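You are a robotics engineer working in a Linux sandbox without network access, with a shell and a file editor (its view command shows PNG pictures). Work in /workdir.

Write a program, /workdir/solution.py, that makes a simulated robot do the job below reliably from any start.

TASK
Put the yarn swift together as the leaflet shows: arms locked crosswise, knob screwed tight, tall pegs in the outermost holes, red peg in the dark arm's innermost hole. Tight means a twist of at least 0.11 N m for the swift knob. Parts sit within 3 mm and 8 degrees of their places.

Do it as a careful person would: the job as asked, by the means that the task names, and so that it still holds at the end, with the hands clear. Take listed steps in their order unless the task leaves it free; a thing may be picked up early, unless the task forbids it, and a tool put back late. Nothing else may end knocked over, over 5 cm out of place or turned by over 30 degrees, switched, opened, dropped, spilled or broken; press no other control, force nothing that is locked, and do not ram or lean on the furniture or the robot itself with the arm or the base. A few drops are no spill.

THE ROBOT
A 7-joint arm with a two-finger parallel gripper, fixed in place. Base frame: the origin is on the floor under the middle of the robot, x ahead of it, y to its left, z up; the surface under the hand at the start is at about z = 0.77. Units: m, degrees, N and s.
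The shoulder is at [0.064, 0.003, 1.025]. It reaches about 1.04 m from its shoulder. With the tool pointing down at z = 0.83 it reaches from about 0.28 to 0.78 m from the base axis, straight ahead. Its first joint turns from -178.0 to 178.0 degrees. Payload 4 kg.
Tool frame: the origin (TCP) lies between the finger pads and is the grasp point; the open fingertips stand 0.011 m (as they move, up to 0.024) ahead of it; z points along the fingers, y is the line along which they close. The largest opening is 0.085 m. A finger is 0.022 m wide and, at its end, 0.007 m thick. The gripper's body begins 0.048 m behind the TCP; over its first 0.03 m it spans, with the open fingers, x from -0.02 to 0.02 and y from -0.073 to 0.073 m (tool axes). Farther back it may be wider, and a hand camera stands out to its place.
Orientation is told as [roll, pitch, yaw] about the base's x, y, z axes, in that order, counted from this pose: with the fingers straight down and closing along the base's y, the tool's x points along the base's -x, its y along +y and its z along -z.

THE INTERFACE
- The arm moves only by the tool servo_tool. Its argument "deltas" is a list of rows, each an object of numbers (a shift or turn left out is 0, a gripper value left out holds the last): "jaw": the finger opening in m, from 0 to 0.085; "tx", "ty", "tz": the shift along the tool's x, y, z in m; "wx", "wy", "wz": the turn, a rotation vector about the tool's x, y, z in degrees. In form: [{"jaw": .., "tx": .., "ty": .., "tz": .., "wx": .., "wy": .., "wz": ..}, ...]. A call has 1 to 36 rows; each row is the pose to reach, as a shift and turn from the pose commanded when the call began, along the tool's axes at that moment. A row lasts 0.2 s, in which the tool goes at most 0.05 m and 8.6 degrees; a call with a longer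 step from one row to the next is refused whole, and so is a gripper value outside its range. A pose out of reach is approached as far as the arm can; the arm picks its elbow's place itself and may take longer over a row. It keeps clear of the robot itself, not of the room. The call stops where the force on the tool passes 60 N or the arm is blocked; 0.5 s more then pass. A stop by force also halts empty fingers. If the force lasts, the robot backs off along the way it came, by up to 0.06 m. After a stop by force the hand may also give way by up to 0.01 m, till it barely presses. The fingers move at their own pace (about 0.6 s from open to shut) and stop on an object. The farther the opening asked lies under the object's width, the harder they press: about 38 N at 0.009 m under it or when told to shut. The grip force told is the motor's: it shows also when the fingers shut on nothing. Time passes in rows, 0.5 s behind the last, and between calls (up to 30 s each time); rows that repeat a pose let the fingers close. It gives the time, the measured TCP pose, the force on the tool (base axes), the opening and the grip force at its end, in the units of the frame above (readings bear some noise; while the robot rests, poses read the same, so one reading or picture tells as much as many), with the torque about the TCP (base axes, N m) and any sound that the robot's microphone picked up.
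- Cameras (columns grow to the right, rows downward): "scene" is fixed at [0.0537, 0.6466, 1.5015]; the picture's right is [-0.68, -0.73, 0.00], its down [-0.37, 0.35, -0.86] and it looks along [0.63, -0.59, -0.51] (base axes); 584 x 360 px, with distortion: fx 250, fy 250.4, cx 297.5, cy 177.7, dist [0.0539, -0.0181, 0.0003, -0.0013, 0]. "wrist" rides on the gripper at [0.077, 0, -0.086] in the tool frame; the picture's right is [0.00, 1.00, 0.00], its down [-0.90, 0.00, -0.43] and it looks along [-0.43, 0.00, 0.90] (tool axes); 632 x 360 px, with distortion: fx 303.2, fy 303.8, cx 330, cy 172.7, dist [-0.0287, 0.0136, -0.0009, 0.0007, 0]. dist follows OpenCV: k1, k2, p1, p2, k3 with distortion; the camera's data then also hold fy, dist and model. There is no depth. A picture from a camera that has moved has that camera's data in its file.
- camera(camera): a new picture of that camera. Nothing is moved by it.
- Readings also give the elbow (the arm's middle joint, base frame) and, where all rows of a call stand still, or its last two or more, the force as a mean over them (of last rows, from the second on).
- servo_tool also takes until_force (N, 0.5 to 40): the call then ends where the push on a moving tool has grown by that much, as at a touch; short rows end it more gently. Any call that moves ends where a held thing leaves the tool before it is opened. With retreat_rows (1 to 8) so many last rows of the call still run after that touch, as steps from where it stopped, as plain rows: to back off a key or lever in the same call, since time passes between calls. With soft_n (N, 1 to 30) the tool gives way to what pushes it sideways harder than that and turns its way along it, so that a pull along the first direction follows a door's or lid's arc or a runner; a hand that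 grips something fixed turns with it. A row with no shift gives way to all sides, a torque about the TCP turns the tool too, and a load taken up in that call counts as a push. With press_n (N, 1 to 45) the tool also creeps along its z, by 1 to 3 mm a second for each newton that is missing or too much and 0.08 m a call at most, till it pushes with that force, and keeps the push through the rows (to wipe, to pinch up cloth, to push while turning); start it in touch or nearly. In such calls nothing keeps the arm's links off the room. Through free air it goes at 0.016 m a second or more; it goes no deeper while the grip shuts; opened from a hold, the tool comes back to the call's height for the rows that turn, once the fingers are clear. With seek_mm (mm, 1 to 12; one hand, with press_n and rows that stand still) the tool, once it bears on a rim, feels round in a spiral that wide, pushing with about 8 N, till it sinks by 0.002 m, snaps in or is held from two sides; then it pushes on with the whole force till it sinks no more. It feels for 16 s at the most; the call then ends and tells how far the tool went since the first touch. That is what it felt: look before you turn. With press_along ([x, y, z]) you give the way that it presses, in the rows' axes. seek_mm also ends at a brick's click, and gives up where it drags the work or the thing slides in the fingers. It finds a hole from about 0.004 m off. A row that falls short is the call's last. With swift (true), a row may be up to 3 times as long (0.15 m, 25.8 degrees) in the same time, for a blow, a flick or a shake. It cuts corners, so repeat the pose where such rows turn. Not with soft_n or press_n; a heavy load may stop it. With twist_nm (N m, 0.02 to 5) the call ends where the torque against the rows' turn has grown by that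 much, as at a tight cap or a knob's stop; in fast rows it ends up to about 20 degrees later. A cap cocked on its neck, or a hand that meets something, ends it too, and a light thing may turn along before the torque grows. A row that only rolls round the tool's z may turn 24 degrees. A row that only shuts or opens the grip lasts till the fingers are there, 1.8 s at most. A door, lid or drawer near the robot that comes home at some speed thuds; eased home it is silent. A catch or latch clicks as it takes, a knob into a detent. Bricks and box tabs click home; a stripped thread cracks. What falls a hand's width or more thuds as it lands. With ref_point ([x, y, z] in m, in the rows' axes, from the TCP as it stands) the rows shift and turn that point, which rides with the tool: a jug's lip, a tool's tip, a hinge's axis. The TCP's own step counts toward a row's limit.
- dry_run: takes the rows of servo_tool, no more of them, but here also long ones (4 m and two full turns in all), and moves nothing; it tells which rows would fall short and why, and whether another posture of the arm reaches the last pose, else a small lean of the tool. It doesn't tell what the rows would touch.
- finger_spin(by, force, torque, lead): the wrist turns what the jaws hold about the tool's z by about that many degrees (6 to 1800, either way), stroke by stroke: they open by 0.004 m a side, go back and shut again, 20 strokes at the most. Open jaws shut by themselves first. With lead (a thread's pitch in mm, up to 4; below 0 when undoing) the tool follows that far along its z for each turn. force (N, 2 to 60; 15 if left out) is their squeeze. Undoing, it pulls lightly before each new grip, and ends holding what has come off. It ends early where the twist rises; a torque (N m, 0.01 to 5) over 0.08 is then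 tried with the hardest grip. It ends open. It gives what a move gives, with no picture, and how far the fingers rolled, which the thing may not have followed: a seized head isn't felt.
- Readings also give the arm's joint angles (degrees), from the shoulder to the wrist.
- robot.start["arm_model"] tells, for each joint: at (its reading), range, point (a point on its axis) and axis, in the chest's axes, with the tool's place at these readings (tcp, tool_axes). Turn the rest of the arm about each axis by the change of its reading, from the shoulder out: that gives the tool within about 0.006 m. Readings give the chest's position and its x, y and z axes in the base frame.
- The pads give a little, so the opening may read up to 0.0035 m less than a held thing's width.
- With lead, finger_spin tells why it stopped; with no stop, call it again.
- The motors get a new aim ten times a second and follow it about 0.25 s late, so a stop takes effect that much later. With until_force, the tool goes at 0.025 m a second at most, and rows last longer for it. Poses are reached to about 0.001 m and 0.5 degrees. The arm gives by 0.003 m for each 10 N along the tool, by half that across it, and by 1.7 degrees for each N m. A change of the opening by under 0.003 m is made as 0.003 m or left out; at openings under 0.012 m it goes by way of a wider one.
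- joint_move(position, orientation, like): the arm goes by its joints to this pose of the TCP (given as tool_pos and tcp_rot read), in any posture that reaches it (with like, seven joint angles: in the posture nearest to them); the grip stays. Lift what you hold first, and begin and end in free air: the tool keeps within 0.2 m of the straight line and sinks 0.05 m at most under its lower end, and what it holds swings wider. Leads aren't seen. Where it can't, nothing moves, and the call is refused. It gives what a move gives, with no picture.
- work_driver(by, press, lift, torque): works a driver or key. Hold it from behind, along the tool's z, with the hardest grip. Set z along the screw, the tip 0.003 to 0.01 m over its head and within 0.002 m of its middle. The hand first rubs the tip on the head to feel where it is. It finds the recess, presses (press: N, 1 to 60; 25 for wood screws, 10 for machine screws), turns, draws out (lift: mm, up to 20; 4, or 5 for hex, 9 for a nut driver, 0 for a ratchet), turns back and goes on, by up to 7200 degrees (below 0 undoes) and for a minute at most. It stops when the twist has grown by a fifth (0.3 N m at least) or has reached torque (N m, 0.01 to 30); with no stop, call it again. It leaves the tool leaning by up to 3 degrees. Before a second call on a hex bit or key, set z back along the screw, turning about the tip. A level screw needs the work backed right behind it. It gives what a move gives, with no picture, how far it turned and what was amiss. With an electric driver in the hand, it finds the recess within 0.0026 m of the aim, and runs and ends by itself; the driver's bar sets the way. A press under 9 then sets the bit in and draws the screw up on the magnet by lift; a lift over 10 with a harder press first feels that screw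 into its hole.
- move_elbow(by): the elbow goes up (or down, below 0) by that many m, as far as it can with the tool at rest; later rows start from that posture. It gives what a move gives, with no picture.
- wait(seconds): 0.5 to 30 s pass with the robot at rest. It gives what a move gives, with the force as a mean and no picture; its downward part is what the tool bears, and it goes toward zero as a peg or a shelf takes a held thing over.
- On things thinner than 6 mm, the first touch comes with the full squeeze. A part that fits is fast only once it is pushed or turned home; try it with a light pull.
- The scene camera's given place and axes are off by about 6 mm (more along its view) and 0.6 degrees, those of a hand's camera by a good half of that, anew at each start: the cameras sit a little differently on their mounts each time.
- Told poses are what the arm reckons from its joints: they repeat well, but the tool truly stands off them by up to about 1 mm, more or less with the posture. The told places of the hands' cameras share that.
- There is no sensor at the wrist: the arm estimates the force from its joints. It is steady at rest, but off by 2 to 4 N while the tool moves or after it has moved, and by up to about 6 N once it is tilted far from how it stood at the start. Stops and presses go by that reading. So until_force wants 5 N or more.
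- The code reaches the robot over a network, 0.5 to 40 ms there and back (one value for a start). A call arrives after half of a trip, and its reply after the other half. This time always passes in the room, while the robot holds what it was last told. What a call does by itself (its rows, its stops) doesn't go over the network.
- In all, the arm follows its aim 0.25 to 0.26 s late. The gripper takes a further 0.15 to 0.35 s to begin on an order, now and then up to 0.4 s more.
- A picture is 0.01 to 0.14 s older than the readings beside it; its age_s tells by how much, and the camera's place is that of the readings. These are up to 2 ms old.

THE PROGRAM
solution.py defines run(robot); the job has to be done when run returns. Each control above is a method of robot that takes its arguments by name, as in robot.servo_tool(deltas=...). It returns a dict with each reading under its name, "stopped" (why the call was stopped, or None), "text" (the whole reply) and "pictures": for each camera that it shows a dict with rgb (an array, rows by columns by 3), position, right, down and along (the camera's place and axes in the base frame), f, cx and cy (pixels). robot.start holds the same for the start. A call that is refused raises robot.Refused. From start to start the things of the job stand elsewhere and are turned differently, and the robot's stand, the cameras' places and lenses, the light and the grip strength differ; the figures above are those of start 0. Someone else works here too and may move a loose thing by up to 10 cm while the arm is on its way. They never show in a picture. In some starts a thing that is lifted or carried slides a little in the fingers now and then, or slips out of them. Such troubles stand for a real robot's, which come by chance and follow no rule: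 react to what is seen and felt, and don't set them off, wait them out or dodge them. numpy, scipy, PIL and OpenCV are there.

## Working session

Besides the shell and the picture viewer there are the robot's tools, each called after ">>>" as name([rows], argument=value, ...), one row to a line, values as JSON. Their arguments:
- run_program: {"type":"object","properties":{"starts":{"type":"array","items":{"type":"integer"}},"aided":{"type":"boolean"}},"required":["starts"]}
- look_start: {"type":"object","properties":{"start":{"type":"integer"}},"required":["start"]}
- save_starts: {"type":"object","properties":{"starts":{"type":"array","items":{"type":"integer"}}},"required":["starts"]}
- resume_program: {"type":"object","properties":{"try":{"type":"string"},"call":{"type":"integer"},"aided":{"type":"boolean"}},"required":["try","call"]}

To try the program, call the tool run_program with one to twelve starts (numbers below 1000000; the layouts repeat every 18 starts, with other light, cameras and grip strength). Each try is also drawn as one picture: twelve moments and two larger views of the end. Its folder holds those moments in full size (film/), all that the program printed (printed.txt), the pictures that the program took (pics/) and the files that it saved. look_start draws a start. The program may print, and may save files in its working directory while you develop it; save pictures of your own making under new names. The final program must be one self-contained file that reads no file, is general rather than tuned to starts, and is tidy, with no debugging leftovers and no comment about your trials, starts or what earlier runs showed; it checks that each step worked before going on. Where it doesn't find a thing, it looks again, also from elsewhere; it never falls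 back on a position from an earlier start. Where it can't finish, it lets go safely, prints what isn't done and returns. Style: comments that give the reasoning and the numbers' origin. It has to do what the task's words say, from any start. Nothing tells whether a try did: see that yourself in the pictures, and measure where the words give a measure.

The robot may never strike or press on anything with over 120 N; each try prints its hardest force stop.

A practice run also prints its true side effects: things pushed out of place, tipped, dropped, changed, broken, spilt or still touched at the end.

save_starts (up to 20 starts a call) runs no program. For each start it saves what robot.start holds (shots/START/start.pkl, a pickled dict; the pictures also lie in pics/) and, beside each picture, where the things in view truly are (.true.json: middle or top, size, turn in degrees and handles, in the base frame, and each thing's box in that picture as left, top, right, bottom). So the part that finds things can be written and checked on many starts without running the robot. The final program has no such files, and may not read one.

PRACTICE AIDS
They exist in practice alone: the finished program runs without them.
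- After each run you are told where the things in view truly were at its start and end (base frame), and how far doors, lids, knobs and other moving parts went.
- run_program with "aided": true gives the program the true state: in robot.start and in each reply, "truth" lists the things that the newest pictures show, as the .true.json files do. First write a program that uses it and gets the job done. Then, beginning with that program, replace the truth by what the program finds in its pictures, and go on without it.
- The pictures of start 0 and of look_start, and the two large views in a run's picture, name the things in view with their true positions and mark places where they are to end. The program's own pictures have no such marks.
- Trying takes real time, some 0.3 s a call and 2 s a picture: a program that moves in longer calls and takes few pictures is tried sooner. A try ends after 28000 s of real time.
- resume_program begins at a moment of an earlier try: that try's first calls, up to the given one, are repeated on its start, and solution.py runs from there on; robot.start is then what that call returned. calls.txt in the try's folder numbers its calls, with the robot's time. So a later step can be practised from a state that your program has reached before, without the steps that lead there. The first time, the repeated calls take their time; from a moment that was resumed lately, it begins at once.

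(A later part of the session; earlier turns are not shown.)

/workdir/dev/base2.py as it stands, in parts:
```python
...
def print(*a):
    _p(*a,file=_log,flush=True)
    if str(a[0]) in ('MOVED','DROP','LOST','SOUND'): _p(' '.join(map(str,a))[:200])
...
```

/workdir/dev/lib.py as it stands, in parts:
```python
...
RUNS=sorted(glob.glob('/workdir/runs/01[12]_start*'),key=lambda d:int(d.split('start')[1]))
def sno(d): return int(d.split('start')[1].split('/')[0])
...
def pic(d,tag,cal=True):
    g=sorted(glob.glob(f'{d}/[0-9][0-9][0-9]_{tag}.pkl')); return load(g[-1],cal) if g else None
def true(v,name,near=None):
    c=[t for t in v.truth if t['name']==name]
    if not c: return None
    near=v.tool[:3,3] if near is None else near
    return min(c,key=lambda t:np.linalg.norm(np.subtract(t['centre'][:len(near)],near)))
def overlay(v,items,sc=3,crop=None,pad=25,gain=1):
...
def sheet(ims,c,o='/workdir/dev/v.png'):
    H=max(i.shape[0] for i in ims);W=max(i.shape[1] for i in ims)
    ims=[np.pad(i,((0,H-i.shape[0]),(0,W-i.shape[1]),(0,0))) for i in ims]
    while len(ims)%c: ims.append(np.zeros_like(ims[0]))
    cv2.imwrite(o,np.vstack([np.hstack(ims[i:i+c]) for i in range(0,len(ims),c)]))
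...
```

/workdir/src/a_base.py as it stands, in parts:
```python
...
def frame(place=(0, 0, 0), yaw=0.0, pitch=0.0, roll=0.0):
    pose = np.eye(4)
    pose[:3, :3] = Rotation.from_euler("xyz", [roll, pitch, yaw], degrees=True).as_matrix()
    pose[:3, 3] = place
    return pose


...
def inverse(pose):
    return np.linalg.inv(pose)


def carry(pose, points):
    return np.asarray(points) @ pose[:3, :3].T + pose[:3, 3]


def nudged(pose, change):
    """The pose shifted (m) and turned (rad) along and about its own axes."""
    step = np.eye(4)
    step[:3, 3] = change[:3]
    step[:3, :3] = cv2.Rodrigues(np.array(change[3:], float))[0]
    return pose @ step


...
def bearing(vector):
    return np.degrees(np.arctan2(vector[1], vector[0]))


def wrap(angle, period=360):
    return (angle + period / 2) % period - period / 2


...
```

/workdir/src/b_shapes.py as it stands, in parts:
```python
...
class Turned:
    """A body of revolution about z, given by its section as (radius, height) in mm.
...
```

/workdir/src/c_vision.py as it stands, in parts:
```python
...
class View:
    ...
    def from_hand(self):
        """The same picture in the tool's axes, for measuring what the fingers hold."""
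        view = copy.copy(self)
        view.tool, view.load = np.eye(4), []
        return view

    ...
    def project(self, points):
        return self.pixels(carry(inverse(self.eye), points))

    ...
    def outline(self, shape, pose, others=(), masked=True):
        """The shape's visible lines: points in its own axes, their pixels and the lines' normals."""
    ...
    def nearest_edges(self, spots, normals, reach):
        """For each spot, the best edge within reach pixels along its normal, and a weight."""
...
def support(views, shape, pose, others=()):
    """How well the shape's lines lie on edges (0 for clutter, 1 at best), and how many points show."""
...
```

View /workdir/dev/v.png

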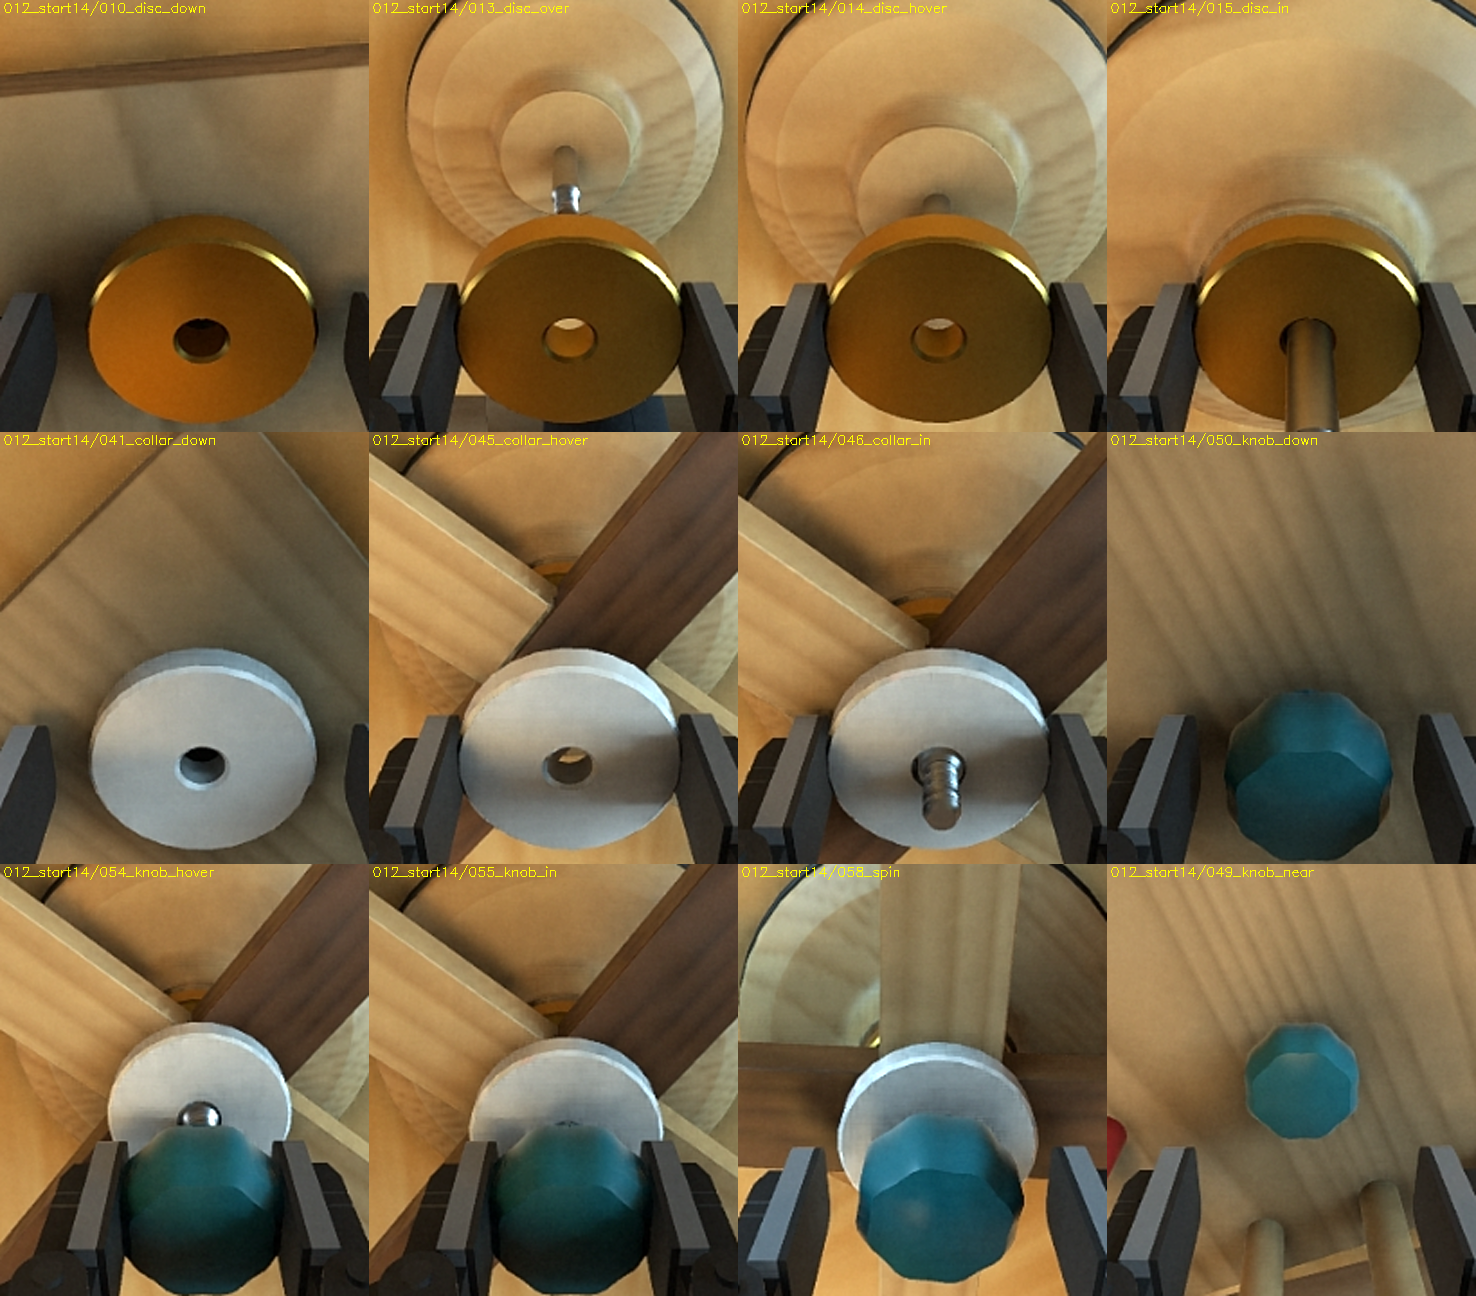

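View /workdir/dev/v2.png

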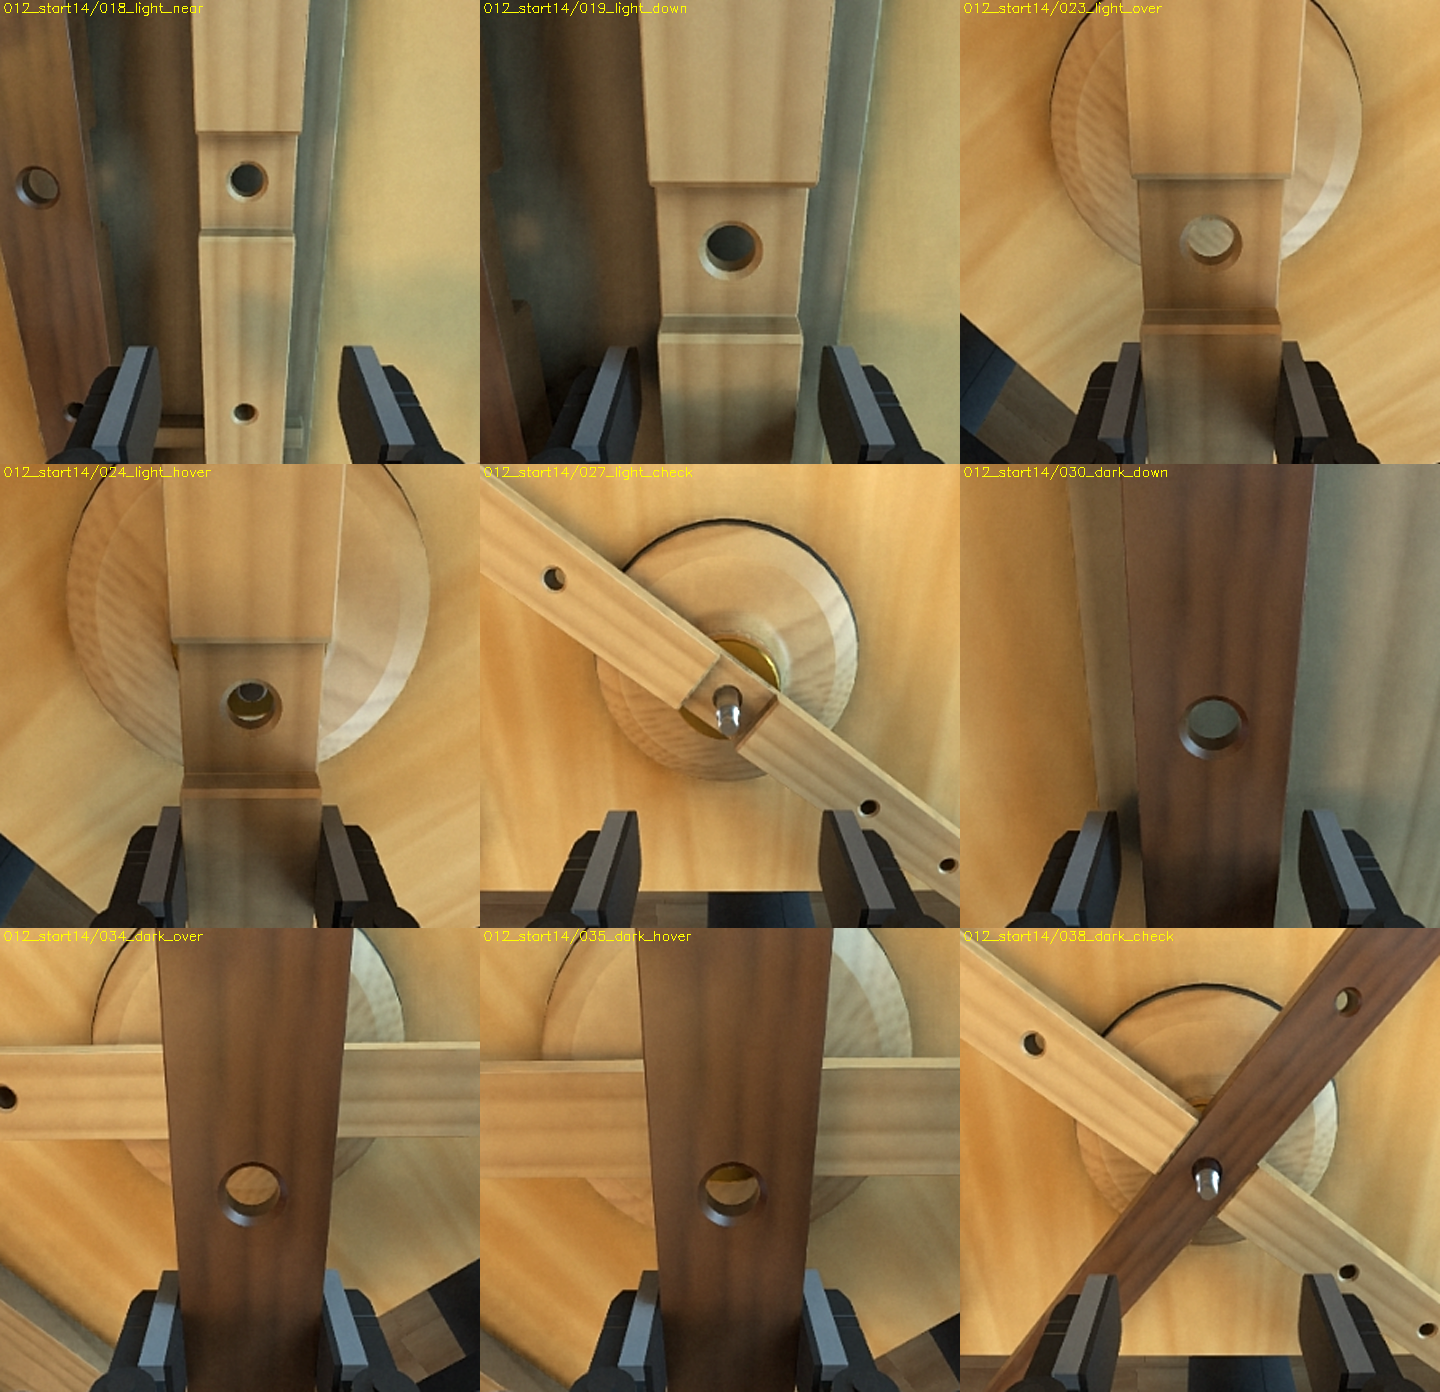

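```bash
cd /workdir/src; cat >> b_shapes.py <<'E'
class Bar:
    """An arm of the swift: x along it, the origin under its middle. Measures in m."""

    LENGTH, WIDTH, height = 0.460, 0.032, 0.018
    HOLES = np.array([-0.21, -0.15, -0.09, 0.09, 0.15, 0.21])
    radius = LENGTH / 2

    def __init__(self, notch_up, notch=16.3 * MM, hole=4.1 * MM, bore=5.5 * MM, bevel=1.3 * MM, bevel2=1.5 * MM, half=16 * MM):
        self.notch, self.hole, self.bore, self.half = notch, hole, bore, half
        self.waist = (0, self.height / 2) if notch_up else (self.height / 2, self.height)
        end, top = self.LENGTH / 2, self.height
        pieces = []

        def line(a, b):
            a, b = np.array(a), np.array(b)
            count = max(2, int(np.linalg.norm(b - a) / 0.004))
            share = (np.arange(count)[:, None] + 0.5) / count
            pieces.append((a + share * (b - a), np.tile((b - a) / np.linalg.norm(b - a), (count, 1))))

        def ring(x, r, z):
            a = np.arange(20) * np.pi / 10
            pieces.append((np.c_[x + r * np.cos(a), r * np.sin(a), z + 0 * a], np.c_[-np.sin(a), np.cos(a), 0 * a]))

        for side in (-1, 1):
            for z in (0, top):
                line((side * end, -half, z), (side * end, half, z))
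                for y in (-half, half):
                    line((side * notch, y, z), (side * end, y, z))
            for z in self.waist:
                line((-notch, side * half, z), (notch, side * half, z))
            for z in (top / 2, top) if notch_up else ():
                line((side * notch, -half, z), (side * notch, half, z))
        for x in self.HOLES:
            ring(x, hole, top - bevel)
            ring(x, hole, 0)
        ring(0, bore + bevel2, self.waist[1])
        ring(0, bore, self.waist[1] - bevel2)
        self.points, self.directions = map(np.vstack, zip(*pieces))

    def contains(self, points):
        x, y, z = np.abs(points[..., 0]), np.abs(points[..., 1]), points[..., 2]
        skin = 0.3 * MM
        low, high = (np.where(x < self.notch + skin, w, full) for w, full in zip(self.waist, (0, self.height)))
        solid = (x < self.LENGTH / 2 - skin) & (y < self.half - skin) & (z > low + skin) & (z < high - skin)
        mouth = skin + np.maximum(z - high + 1.5 * MM, 0)
        in_hole = np.hypot(wrap(x - 0.09, 0.06), y) < self.hole + mouth
        return solid & ~(in_hole & (x > 0.06)) & (np.hypot(x, y) > self.bore + mouth)

    def lines(self, eye):
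        return self.points, self.directions


E
cd ../dev; cat > bundle.py <<'E'
from lib import *
from scipy.spatial import cKDTree
def bundle(make,p0,ps,groups,slack,rounds=(3,2,1.5,1.5),mounts=False,vslack=(.25,.25,.25,.04,.04,.04),focal=False,verbose=True):
    """groups: list of dict(views,pose,run,others). returns params"""
    sc=np.array([MM]*3+[np.radians(1)]*3); p0=np.array(p0,float); ps=np.array(ps,float); p=p0.copy(); K=len(p)
    runs=sorted({g['run'] for g in groups}); nv=sum(len(g['views']) for g in groups)
    N=K+7*len(runs)+6*len(groups)+6*nv; x=np.zeros(N)
    ms=np.r_[np.array([4,4,6,.4,.4,.4])*sc*mounts,0.02*focal]
    sp=np.r_[ps,np.tile(ms,len(runs)),np.tile(np.array(slack)*sc,len(groups)),np.tile(np.array(vslack)*sc,nv)]
    for g in groups:
        g['p0']=g['pose']
        for v in g['views']: v.t0,v.m0,v.f0=v.tool,v.mount,v.focal
    for reach in rounds:
        H=np.eye(N); b=x.copy(); shape=make(p); var=[make(p+0.05*np.eye(K)[k]) for k in range(K)]; iv=K+7*len(runs)+6*len(groups); rs=[]
        for gi,g in enumerate(groups):
            im=K+7*runs.index(g['run']); ig=K+7*len(runs)+6*gi
            for v in g['views']:
                idx=np.r_[im:im+7,ig:ig+6,iv:iv+6]; iv+=6; z=x[idx]*sp[idx]
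                def put(z): v.mount=nudged(v.m0,z[:6]); v.focal=v.f0*(1+z[6]); v.tool=nudged(v.t0,z[13:]); return nudged(g['p0'],z[7:13])
                pose=g['pose']=put(z); P,uv,n=v.outline(shape,pose,g.get('others',()))
                if len(P)<5: continue
                q,w=v.nearest_edges(uv,n,reach); r=((uv-q)*n).sum(1); e=carry(inverse(pose),v.eye[:3,3]); J=[]
                _,D=shape.lines(e); D=D[cKDTree(shape.lines(e)[0]).query(P)[1]]
                for k in range(K):
                    Q,_=var[k].lines(e); dist,j=cKDTree(Q).query(P); d=Q[j]-P; d-=D*(d*D).sum(1)[:,None]; d[np.linalg.norm(d,axis=1)>0.15e-3]=0
                    J.append(((v.project(carry(pose,P+d))-uv)*n).sum(1)/0.05*ps[k])
                for k in range(19):
                    if sp[idx[k]]==0: J.append(0*r); continue
                    J.append(((v.project(carry(put(z+1e-3*sp[idx]*np.eye(19)[k]),P))-uv)*n).sum(1)/1e-3)
                put(z); J=np.array(J).T; w=w/(1+(r/(reach/3))**2); ii=np.r_[:K,idx]
                H[np.ix_(ii,ii)]+=J.T*w@J; b[ii]+=J.T*w@r; rs.append(r[w>0.05])
        x-=1.3*np.linalg.solve(H,b); p=p0+x[:K]*ps
        if verbose: print(reach,p,'med',np.median(np.abs(np.concatenate(rs))).round(3))
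    out={r:(x*sp)[K+7*i:K+7*i+7] for i,r in enumerate(runs)}
    return p,out,(x*sp)[N-6*nv:].reshape(-1,6)/sc
E
cat > c3.py <<'E'
from bundle import *
def foot(p):
    return Turned([(0,0),(p[0],0),(p[1],p[2]),(p[3],p[4],1),(p[5],p[6]),(p[7],p[8]),(p[9],p[10]),(34,28),(27,42),(p[11],50,1),(p[12],50,1),(p[12],p[13]),(4,p[13]+1),(p[14],p[15]),(p[16],p[17]),(0,p[17])])
p0=[76.5,76.8,12,74.5,12,74,18,72.8,21,60,26,27.2,5,91,4,104,3,105.5]
G=[]
for d in RUNS:
    if sno(d) in(8,): continue
    V=[pic(d,t) for t in ('survey1','cal0','cal1','cal2','cal3','cal4')]; F=true(V[-1],'swift foot')['centre']
    G.append(dict(views=V,run=sno(d),pose=fit(V,foot(p0),frame([*F[:2],TABLE]),[3,3,0,0,0,0])))
p,out,ve=bundle(foot,p0,[1]*len(p0),G,[2,2,0,0,0,0],rounds=(3,2,2,2,1.5,1.5,1.5,1.5),mounts=True,focal=True)
for r,o in out.items(): print(r,o[:3]*1000,np.degrees(o[3:6]),round(o[6]*100,2))
print(ve.reshape(-1,6,6).mean(0)); print(ve.std(0))
E
time python c3.py
```

```text
3 [ 76.44  76.62  11.9   73.92  17.37  73.75  18.8   73.03  21.09  60.    26.    27.28   4.81  91.4    3.85 104.31   3.   105.5 ] med 0.35
2 [ 76.31  76.6   11.59  73.9   17.39  73.79  17.98  73.07  21.19  60.    26.    27.29   4.84  91.37   3.92 104.08   3.   105.5 ] med 0.217
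2 [ 76.24  76.67  11.38  73.93  17.57  73.8   17.95  72.99  21.38  60.    26.    27.31   4.84  91.48   3.94 104.1    3.32 105.63] med 0.208
2 [ 76.15  76.67  11.1   73.91  17.61  73.71  18.02  72.93  21.42  60.    26.    27.31   4.84  91.49   3.99 103.57   3.3  105.4 ] med 0.213
1.5 [ 76.13  76.7   11.04  73.94  17.6   73.74  18.39  72.97  21.49  60.    26.    27.33   4.85  91.48   4.03 103.52   3.26 105.48] med 0.2
1.5 [ 76.14  76.78  11.    74.    17.63  73.73  18.27  73.06  21.4   60.    26.    27.35   4.86  91.53   4.05 103.54   3.25 105.57] med 0.2
1.5 [ 76.1   76.74  10.93  73.95  17.69  73.66  18.77  73.01  21.33  60.    26.    27.33   4.86  91.49   4.06 103.47   3.27 105.51] med 0.207
1.5 [ 76.09  76.74  10.97  73.96  17.67  73.62  18.26  73.05  21.32  60.    26.    27.34   4.86  91.5    4.07 103.47   3.27 105.51] med 0.203
0 [ 0.38 -0.01 -1.24] [-0.03 -0.11 -0.09] 0.27
1 [-0.24  0.39 -0.55] [ 0.05  0.07 -0.24] -0.02
4 [0.68 0.08 0.62] [-0.01 -0.21  0.02] -0.53
5 [ 0.35 -0.07 -0.24] [-0.04 -0.11  0.13] -0.16
6 [ 0.37 -0.39  0.54] [-0.11 -0.12  0.14] -0.42
7 [-0.18  0.18 -0.7 ] [ 0.03  0.06 -0.16] 0.12
9 [-0.02 -0.19 -0.2 ] [-0.07 -0.01 -0.01] -0.07
10 [ 0.39 -0.    0.15] [-0.03 -0.11  0.11] -0.25
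11 [ 0.53 -0.27  0.56] [-0.09 -0.17  0.17] -0.49
12 [ 0.49  0.15 -0.64] [-0.01 -0.13  0.04] 0.09
13 [ 0.62  0.02 -0.48] [-0.03 -0.18  0.26] -0.06
14 [ 0.24  0.66 -0.47] [ 0.13 -0.07  0.12] 0.04
15 [ 0.06 -0.1  -0.78] [-0.05 -0.02  0.11] 0.09
16 [ 0.45 -0.08 -0.45] [-0.05 -0.13  0.23] -0.06
17 [ 0.42 -0.16 -0.02] [-0.07 -0.12 -0.1 ] -0.18
[[-0.03 -0.02 -0.03  0.   -0.01  0.  ]
 [-0.05  0.04  0.01 -0.   -0.   -0.  ]
 [ 0.04  0.06  0.04  0.01  0.01 -0.  ]
 [-0.03  0.   -0.07 -0.01 -0.   -0.  ]
 [ 0.01 -0.03 -0.02  0.    0.    0.  ]
 [ 0.05 -0.05  0.07  0.    0.01  0.  ]]
[0.07 0.09 0.07 0.01 0.01 0.  ]
real	0m25.154s
user	0m45.353s
sys	0m0.568s
```

```bash
cd /workdir/dev; cat > c4.py <<'E'
from bundle import *
FOOT=Turned([(0,0),(76.1,0),(76.7,11),(74,12,1),(73.8,18),(73,21.3),(60,26),(34,28),(27,42),(27.3,50,1),(4.9,50,1),(4.9,91.5),(4,92),(4,103.5),(3.3,105.5),(0,105.5)])
for d in RUNS:
    V=[pic(d,t,False) for t in ('survey1','cal0','cal1','cal2','cal3','cal4')]; F=true(V[-1],'swift foot')['centre']
    V=[v for v in V if np.allclose(true(v,'swift foot')['centre'],F,atol=0.0015)]
    pose=fit(V,FOOT,frame([F[0],F[1],TABLE]),[5,5,0,0,0,0],reaches=(10,8,6,4,3,2,1.5,1.5),mount_slack=[4,4,6,.4,.4,.4]); np.save(f'cal/{sno(d)}.npy',V[0].mount)
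def groups(name,tags,shape,z,runs=RUNS,slack=[3,3,0,0,0,0]):
    G=[]
    for d in runs:
        if sno(d) in(4,17): continue
        V=[pic(d,t) for t in tags]; t=true(V[0],name)
        G.append(dict(views=V,run=sno(d),pose=fit(V,shape,frame([*t['centre'][:2],z],t['yaw']),slack)))
    return G
ims=[]
def ring(h): return lambda p: Turned([(p[0],1),(p[1],0),(p[2],0),(p[3],p[4]),(p[5],p[6],1),(p[7],p[8],1),(p[9],p[8],1),(p[0],p[10],1)])
for name,tag,h in (('brass bearing disc','disc',12),('white collar','collar',10)):
    p0=[5.3,6.3,25,26,1,26,h-1,25,h,6.3,h-1]; mk=ring(h)
    G=groups(name,[tag+'_near',tag+'_look',tag+'_down','survey2'],mk(p0),0.796)
    p,_,ve=bundle(mk,p0,[.7]*len(p0),G,[2,2,0.3,0,0,0],rounds=(2,1.5,1.5,1.5,1.5),verbose=False); print(name,p)
    ims+=[overlay(G[9]['views'][2],[(mk(p),G[9]['pose'])],3.4,(140,130),gain=1.3)]
def knob(p): return Turned([(0,0),(p[0],0),(p[1],p[2]),(p[3],p[4]),(p[5],p[6]),(p[7],p[8],1),(p[9],p[10]),(0,31)])
p0=[10,12,6,17.5,10,17.5,24,15,28.5,8,30.5]
G=groups('swift knob',['knob_near','knob_look','knob_down','survey2','survey1','collar_near','collar_down'],knob(p0),0.796)
p,_,ve=bundle(knob,p0,[1.5]*len(p0),G,[2,2,0.3,0,0,0],rounds=(4,3,3,2,2,2,1.5,1.5),verbose=False); print('knob',p)
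ims+=[overlay(G[9]['views'][2],[(knob(p),G[9]['pose'])],3.4,(140,130),gain=1.3)]
for k in (1,4,7):
    v=pic(RUNS[k],'peg1_hover' ); v=pic(RUNS[k],'red_in'); t=true(v,'swift knob'); ims+=[overlay(v,[(knob(p),frame([*t['centre'][:2],0.8615]))],2.6,(183,170),gain=1.3)]
sheet(ims,3)
E
time python c4.py
```

```text
brass bearing disc [ 5.61  6.49 25.   25.55  0.92 25.68 11.06 24.8  12.83  6.22 10.98]
white collar [ 5.25  6.3  25.   25.46  0.24 25.84  9.05 25.83  9.3   5.13  9.1 ]
knob [10.35 12.93  4.89 17.31 12.45 17.97 23.03 15.03 30.07  8.   30.5 ]
real	0m26.470s
user	0m25.582s
sys	0m1.345s
```

View /workdir/dev/v.png

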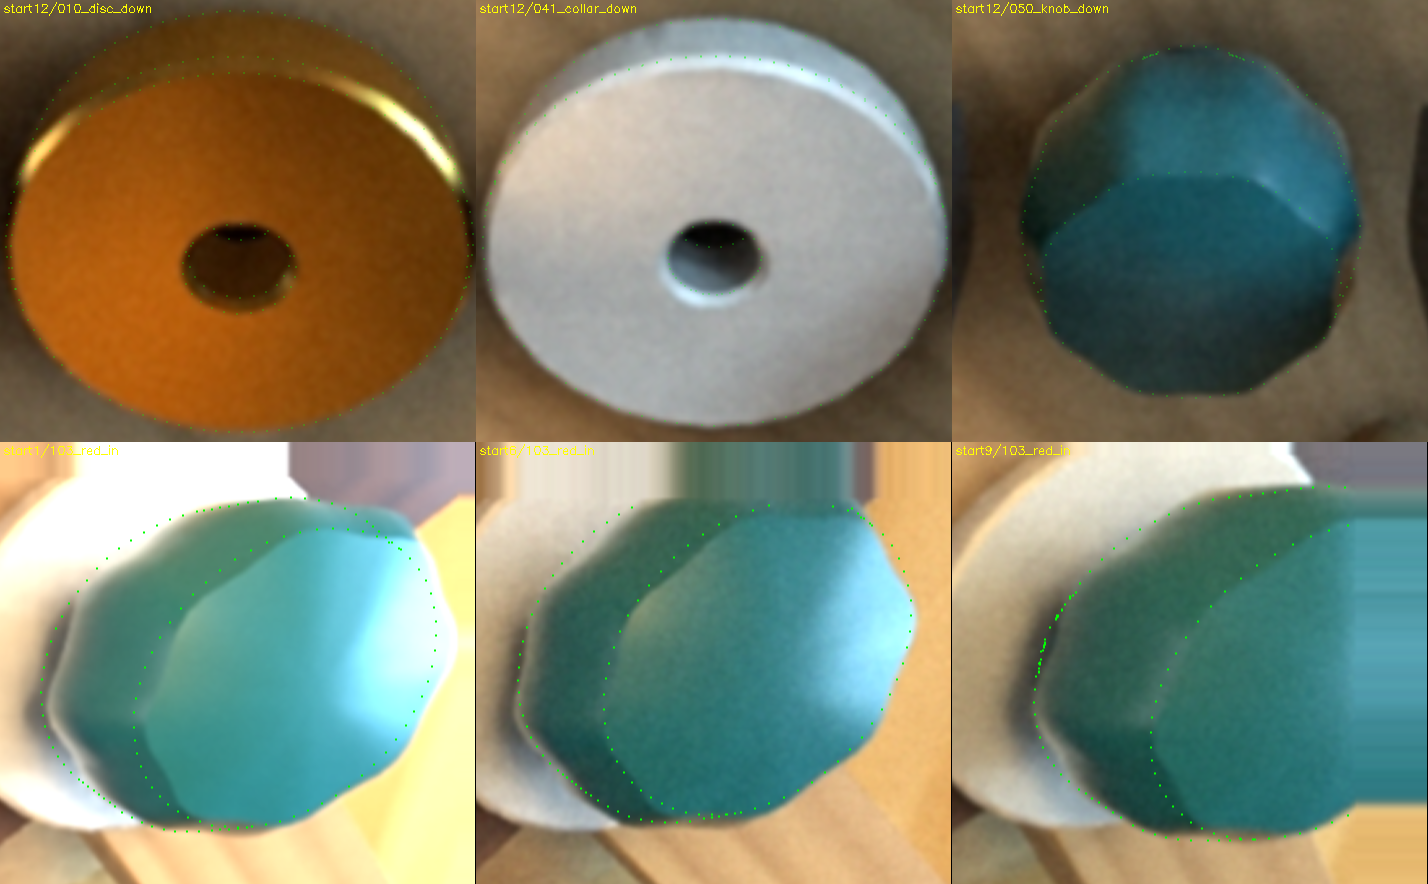

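```bash
cd /workdir/dev; cat > c5.py <<'E'
from bundle import *
def peg(L): return lambda p: Turned([(0,0),(p[0],0),(p[1],p[2]),(p[1],17),(p[3],17),(p[4],p[5]),(p[4],L-p[6]),(p[7],L-p[8]),(p[9],L-p[10]),(p[11],L-p[12]),(p[13],L),(0,L)])
p0=[2.5,3.7,2,6.5,8,19,24,6.2,18,8,10,7.5,5,4.5]; ps=[1,.5,1,1,.3,1,2,.5,1,.5,2,.5,2,1]
ims=[]
for name,L,tags in (('tall swift peg',125,['peg1','peg3','peg2']),('short red peg',65,['red'])):
    G=[]; mk=peg(L); S=mk(p0)
    for d in RUNS:
        if sno(d) in(4,6,7,17): continue
        for tag in tags:
            V=[pic(d,tag+t) for t in ('_lift','_over')]; t=true(V[0],name)
            pose=inverse(V[0].tool)@frame(np.array(t['centre'])-[0,0,L/2000],bearing(V[0].tool[:2,0])); V=[v.from_hand() for v in V]
            G.append(dict(views=V,run=sno(d),pose=fit(V,S,pose,[.7,.7,.7,.5,.5,0])))
            if tag in('peg3','red'):
                V=[pic(d,tag+t) for t in ('_near','_down')]+[pic(d,'knob_look'),pic(d,'survey2')]; t=true(V[1],name)
                G.append(dict(views=V,run=sno(d),pose=fit(V,S,frame([*t['centre'][:2],0.779]),[1,1,0,.3,.3,0])))
    p,_,ve=bundle(mk,p0,ps,G,[.5,.5,.3,.3,.3,0],rounds=(3,3,2,2,2,1.5,1.5),verbose=False); print(name,p)
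    for k in (6,7,17) if L==125 else (2,3,8): ims+=[overlay(G[k]['views'][1],[(mk(p),G[k]['pose'])],3.4,(70,260),gain=1.5)]
sheet(ims,6)
E
time python c5.py
```

```text
tall swift peg [ 2.18  4.02  2.91  6.5   7.99 17.8  21.88  6.23 16.66  7.95  8.14  7.92  5.8   4.45]
short red peg [ 2.6   4.1   4.9   6.5   7.78 17.02 21.54  6.12 15.3   8.19  7.13  7.23  4.26  5.05]
real	0m28.008s
user	0m27.706s
sys	0m0.669s
```

View /workdir/dev/v.png

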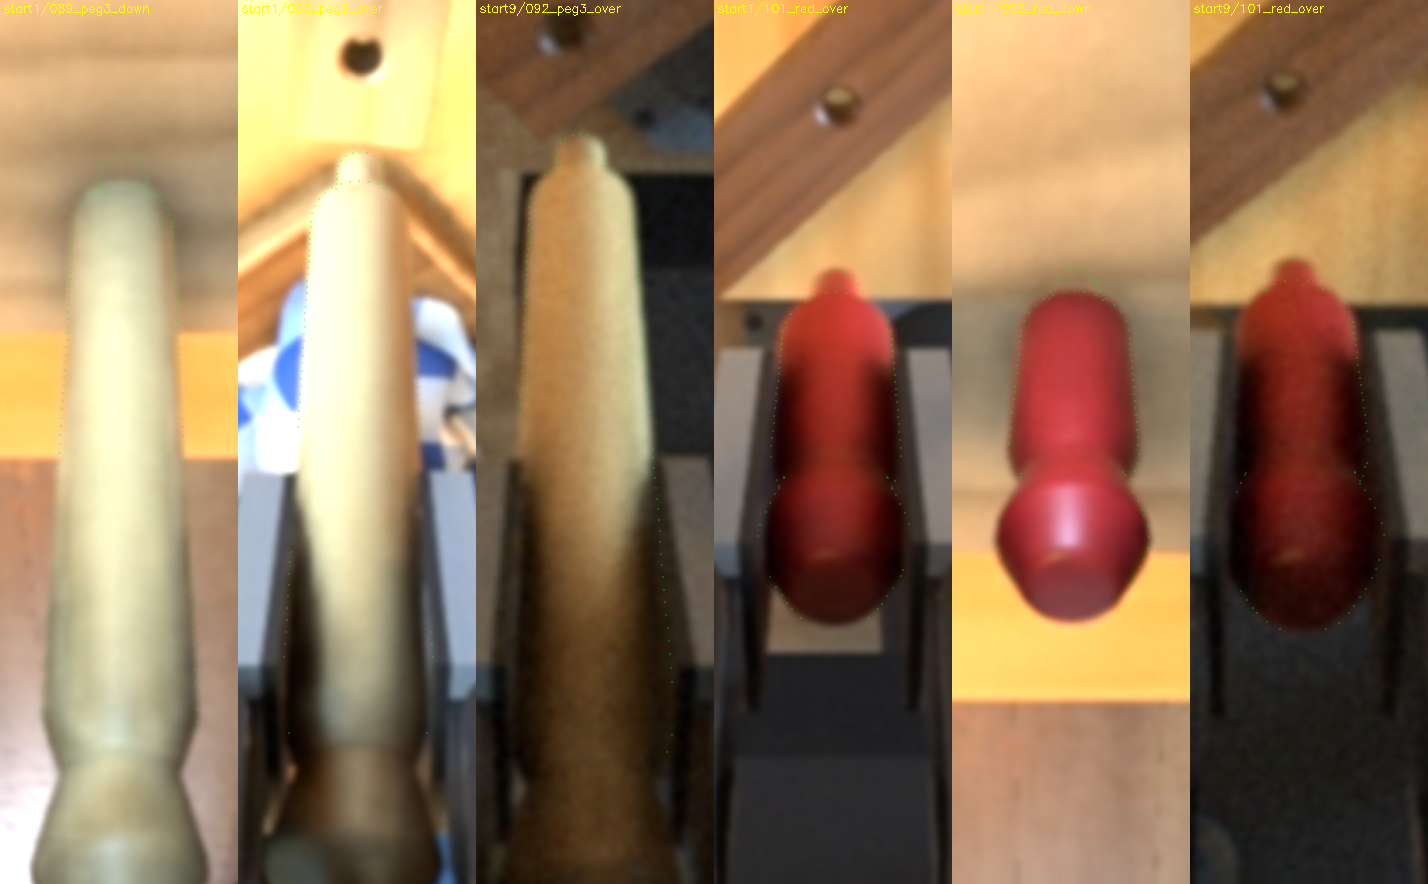

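```bash
cd /workdir/dev; cat > c6.py <<'E'
from bundle import *
ims=[]
for name,tag,up in (('light swift arm','light',True),('dark swift arm','dark',False)):
    mk=lambda p: Bar(up,*(np.array(p)*MM)); p0=[16.3,4.1,5.5,1.3,1.5,16]; G=[]; S=mk(p0)
    for d in RUNS:
        if sno(d) in(4,6,7,17): continue
        V=[pic(d,tag+t) for t in ('_near','_look','_down')]+[pic(d,'survey0')]; t=true(V[0],name)
        G.append(dict(views=V,run=sno(d),pose=fit(V,S,frame([*t['centre'][:2],0.79],t['yaw']),[2,2,0,0,0,1])))
    p,_,ve=bundle(mk,p0,[.5]*6,G,[1,1,.5,.1,.1,.5],rounds=(3,2,2,1.5,1.5),verbose=False); print(name,p,np.mean([g['pose'][2,3] for g in G])*1000)
    print([round(support(g['views'],mk(p),g['pose'])[0],2) for g in G])
    ims+=[overlay(G[5]['views'][k],[(mk(p),G[5]['pose'])],2.6,(130,360),gain=1.2) for k in (2,3)]
sheet(ims,4)
E
time python c6.py
```

```text
light swift arm [16.28  4.08  5.44  0.87  1.5  16.  ] 789.8525021181899
[np.float64(0.88), np.float64(0.9), np.float64(0.89), np.float64(0.86), np.float64(0.87), np.float64(0.86), np.float64(0.89), np.float64(0.87), np.float64(0.86), np.float64(0.86), np.float64(0.87), np.float64(0.86)]
dark swift arm [16.3   4.09  5.53  1.16  1.51 15.79] 789.9707113325452
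[np.float64(0.71), np.float64(0.76), np.float64(0.73), np.float64(0.66), np.float64(0.71), np.float64(0.72), np.float64(0.75), np.float64(0.72), np.float64(0.73), np.float64(0.71), np.float64(0.72), np.float64(0.77)]
real	0m5.380s
user	0m5.513s
sys	0m0.257s
```

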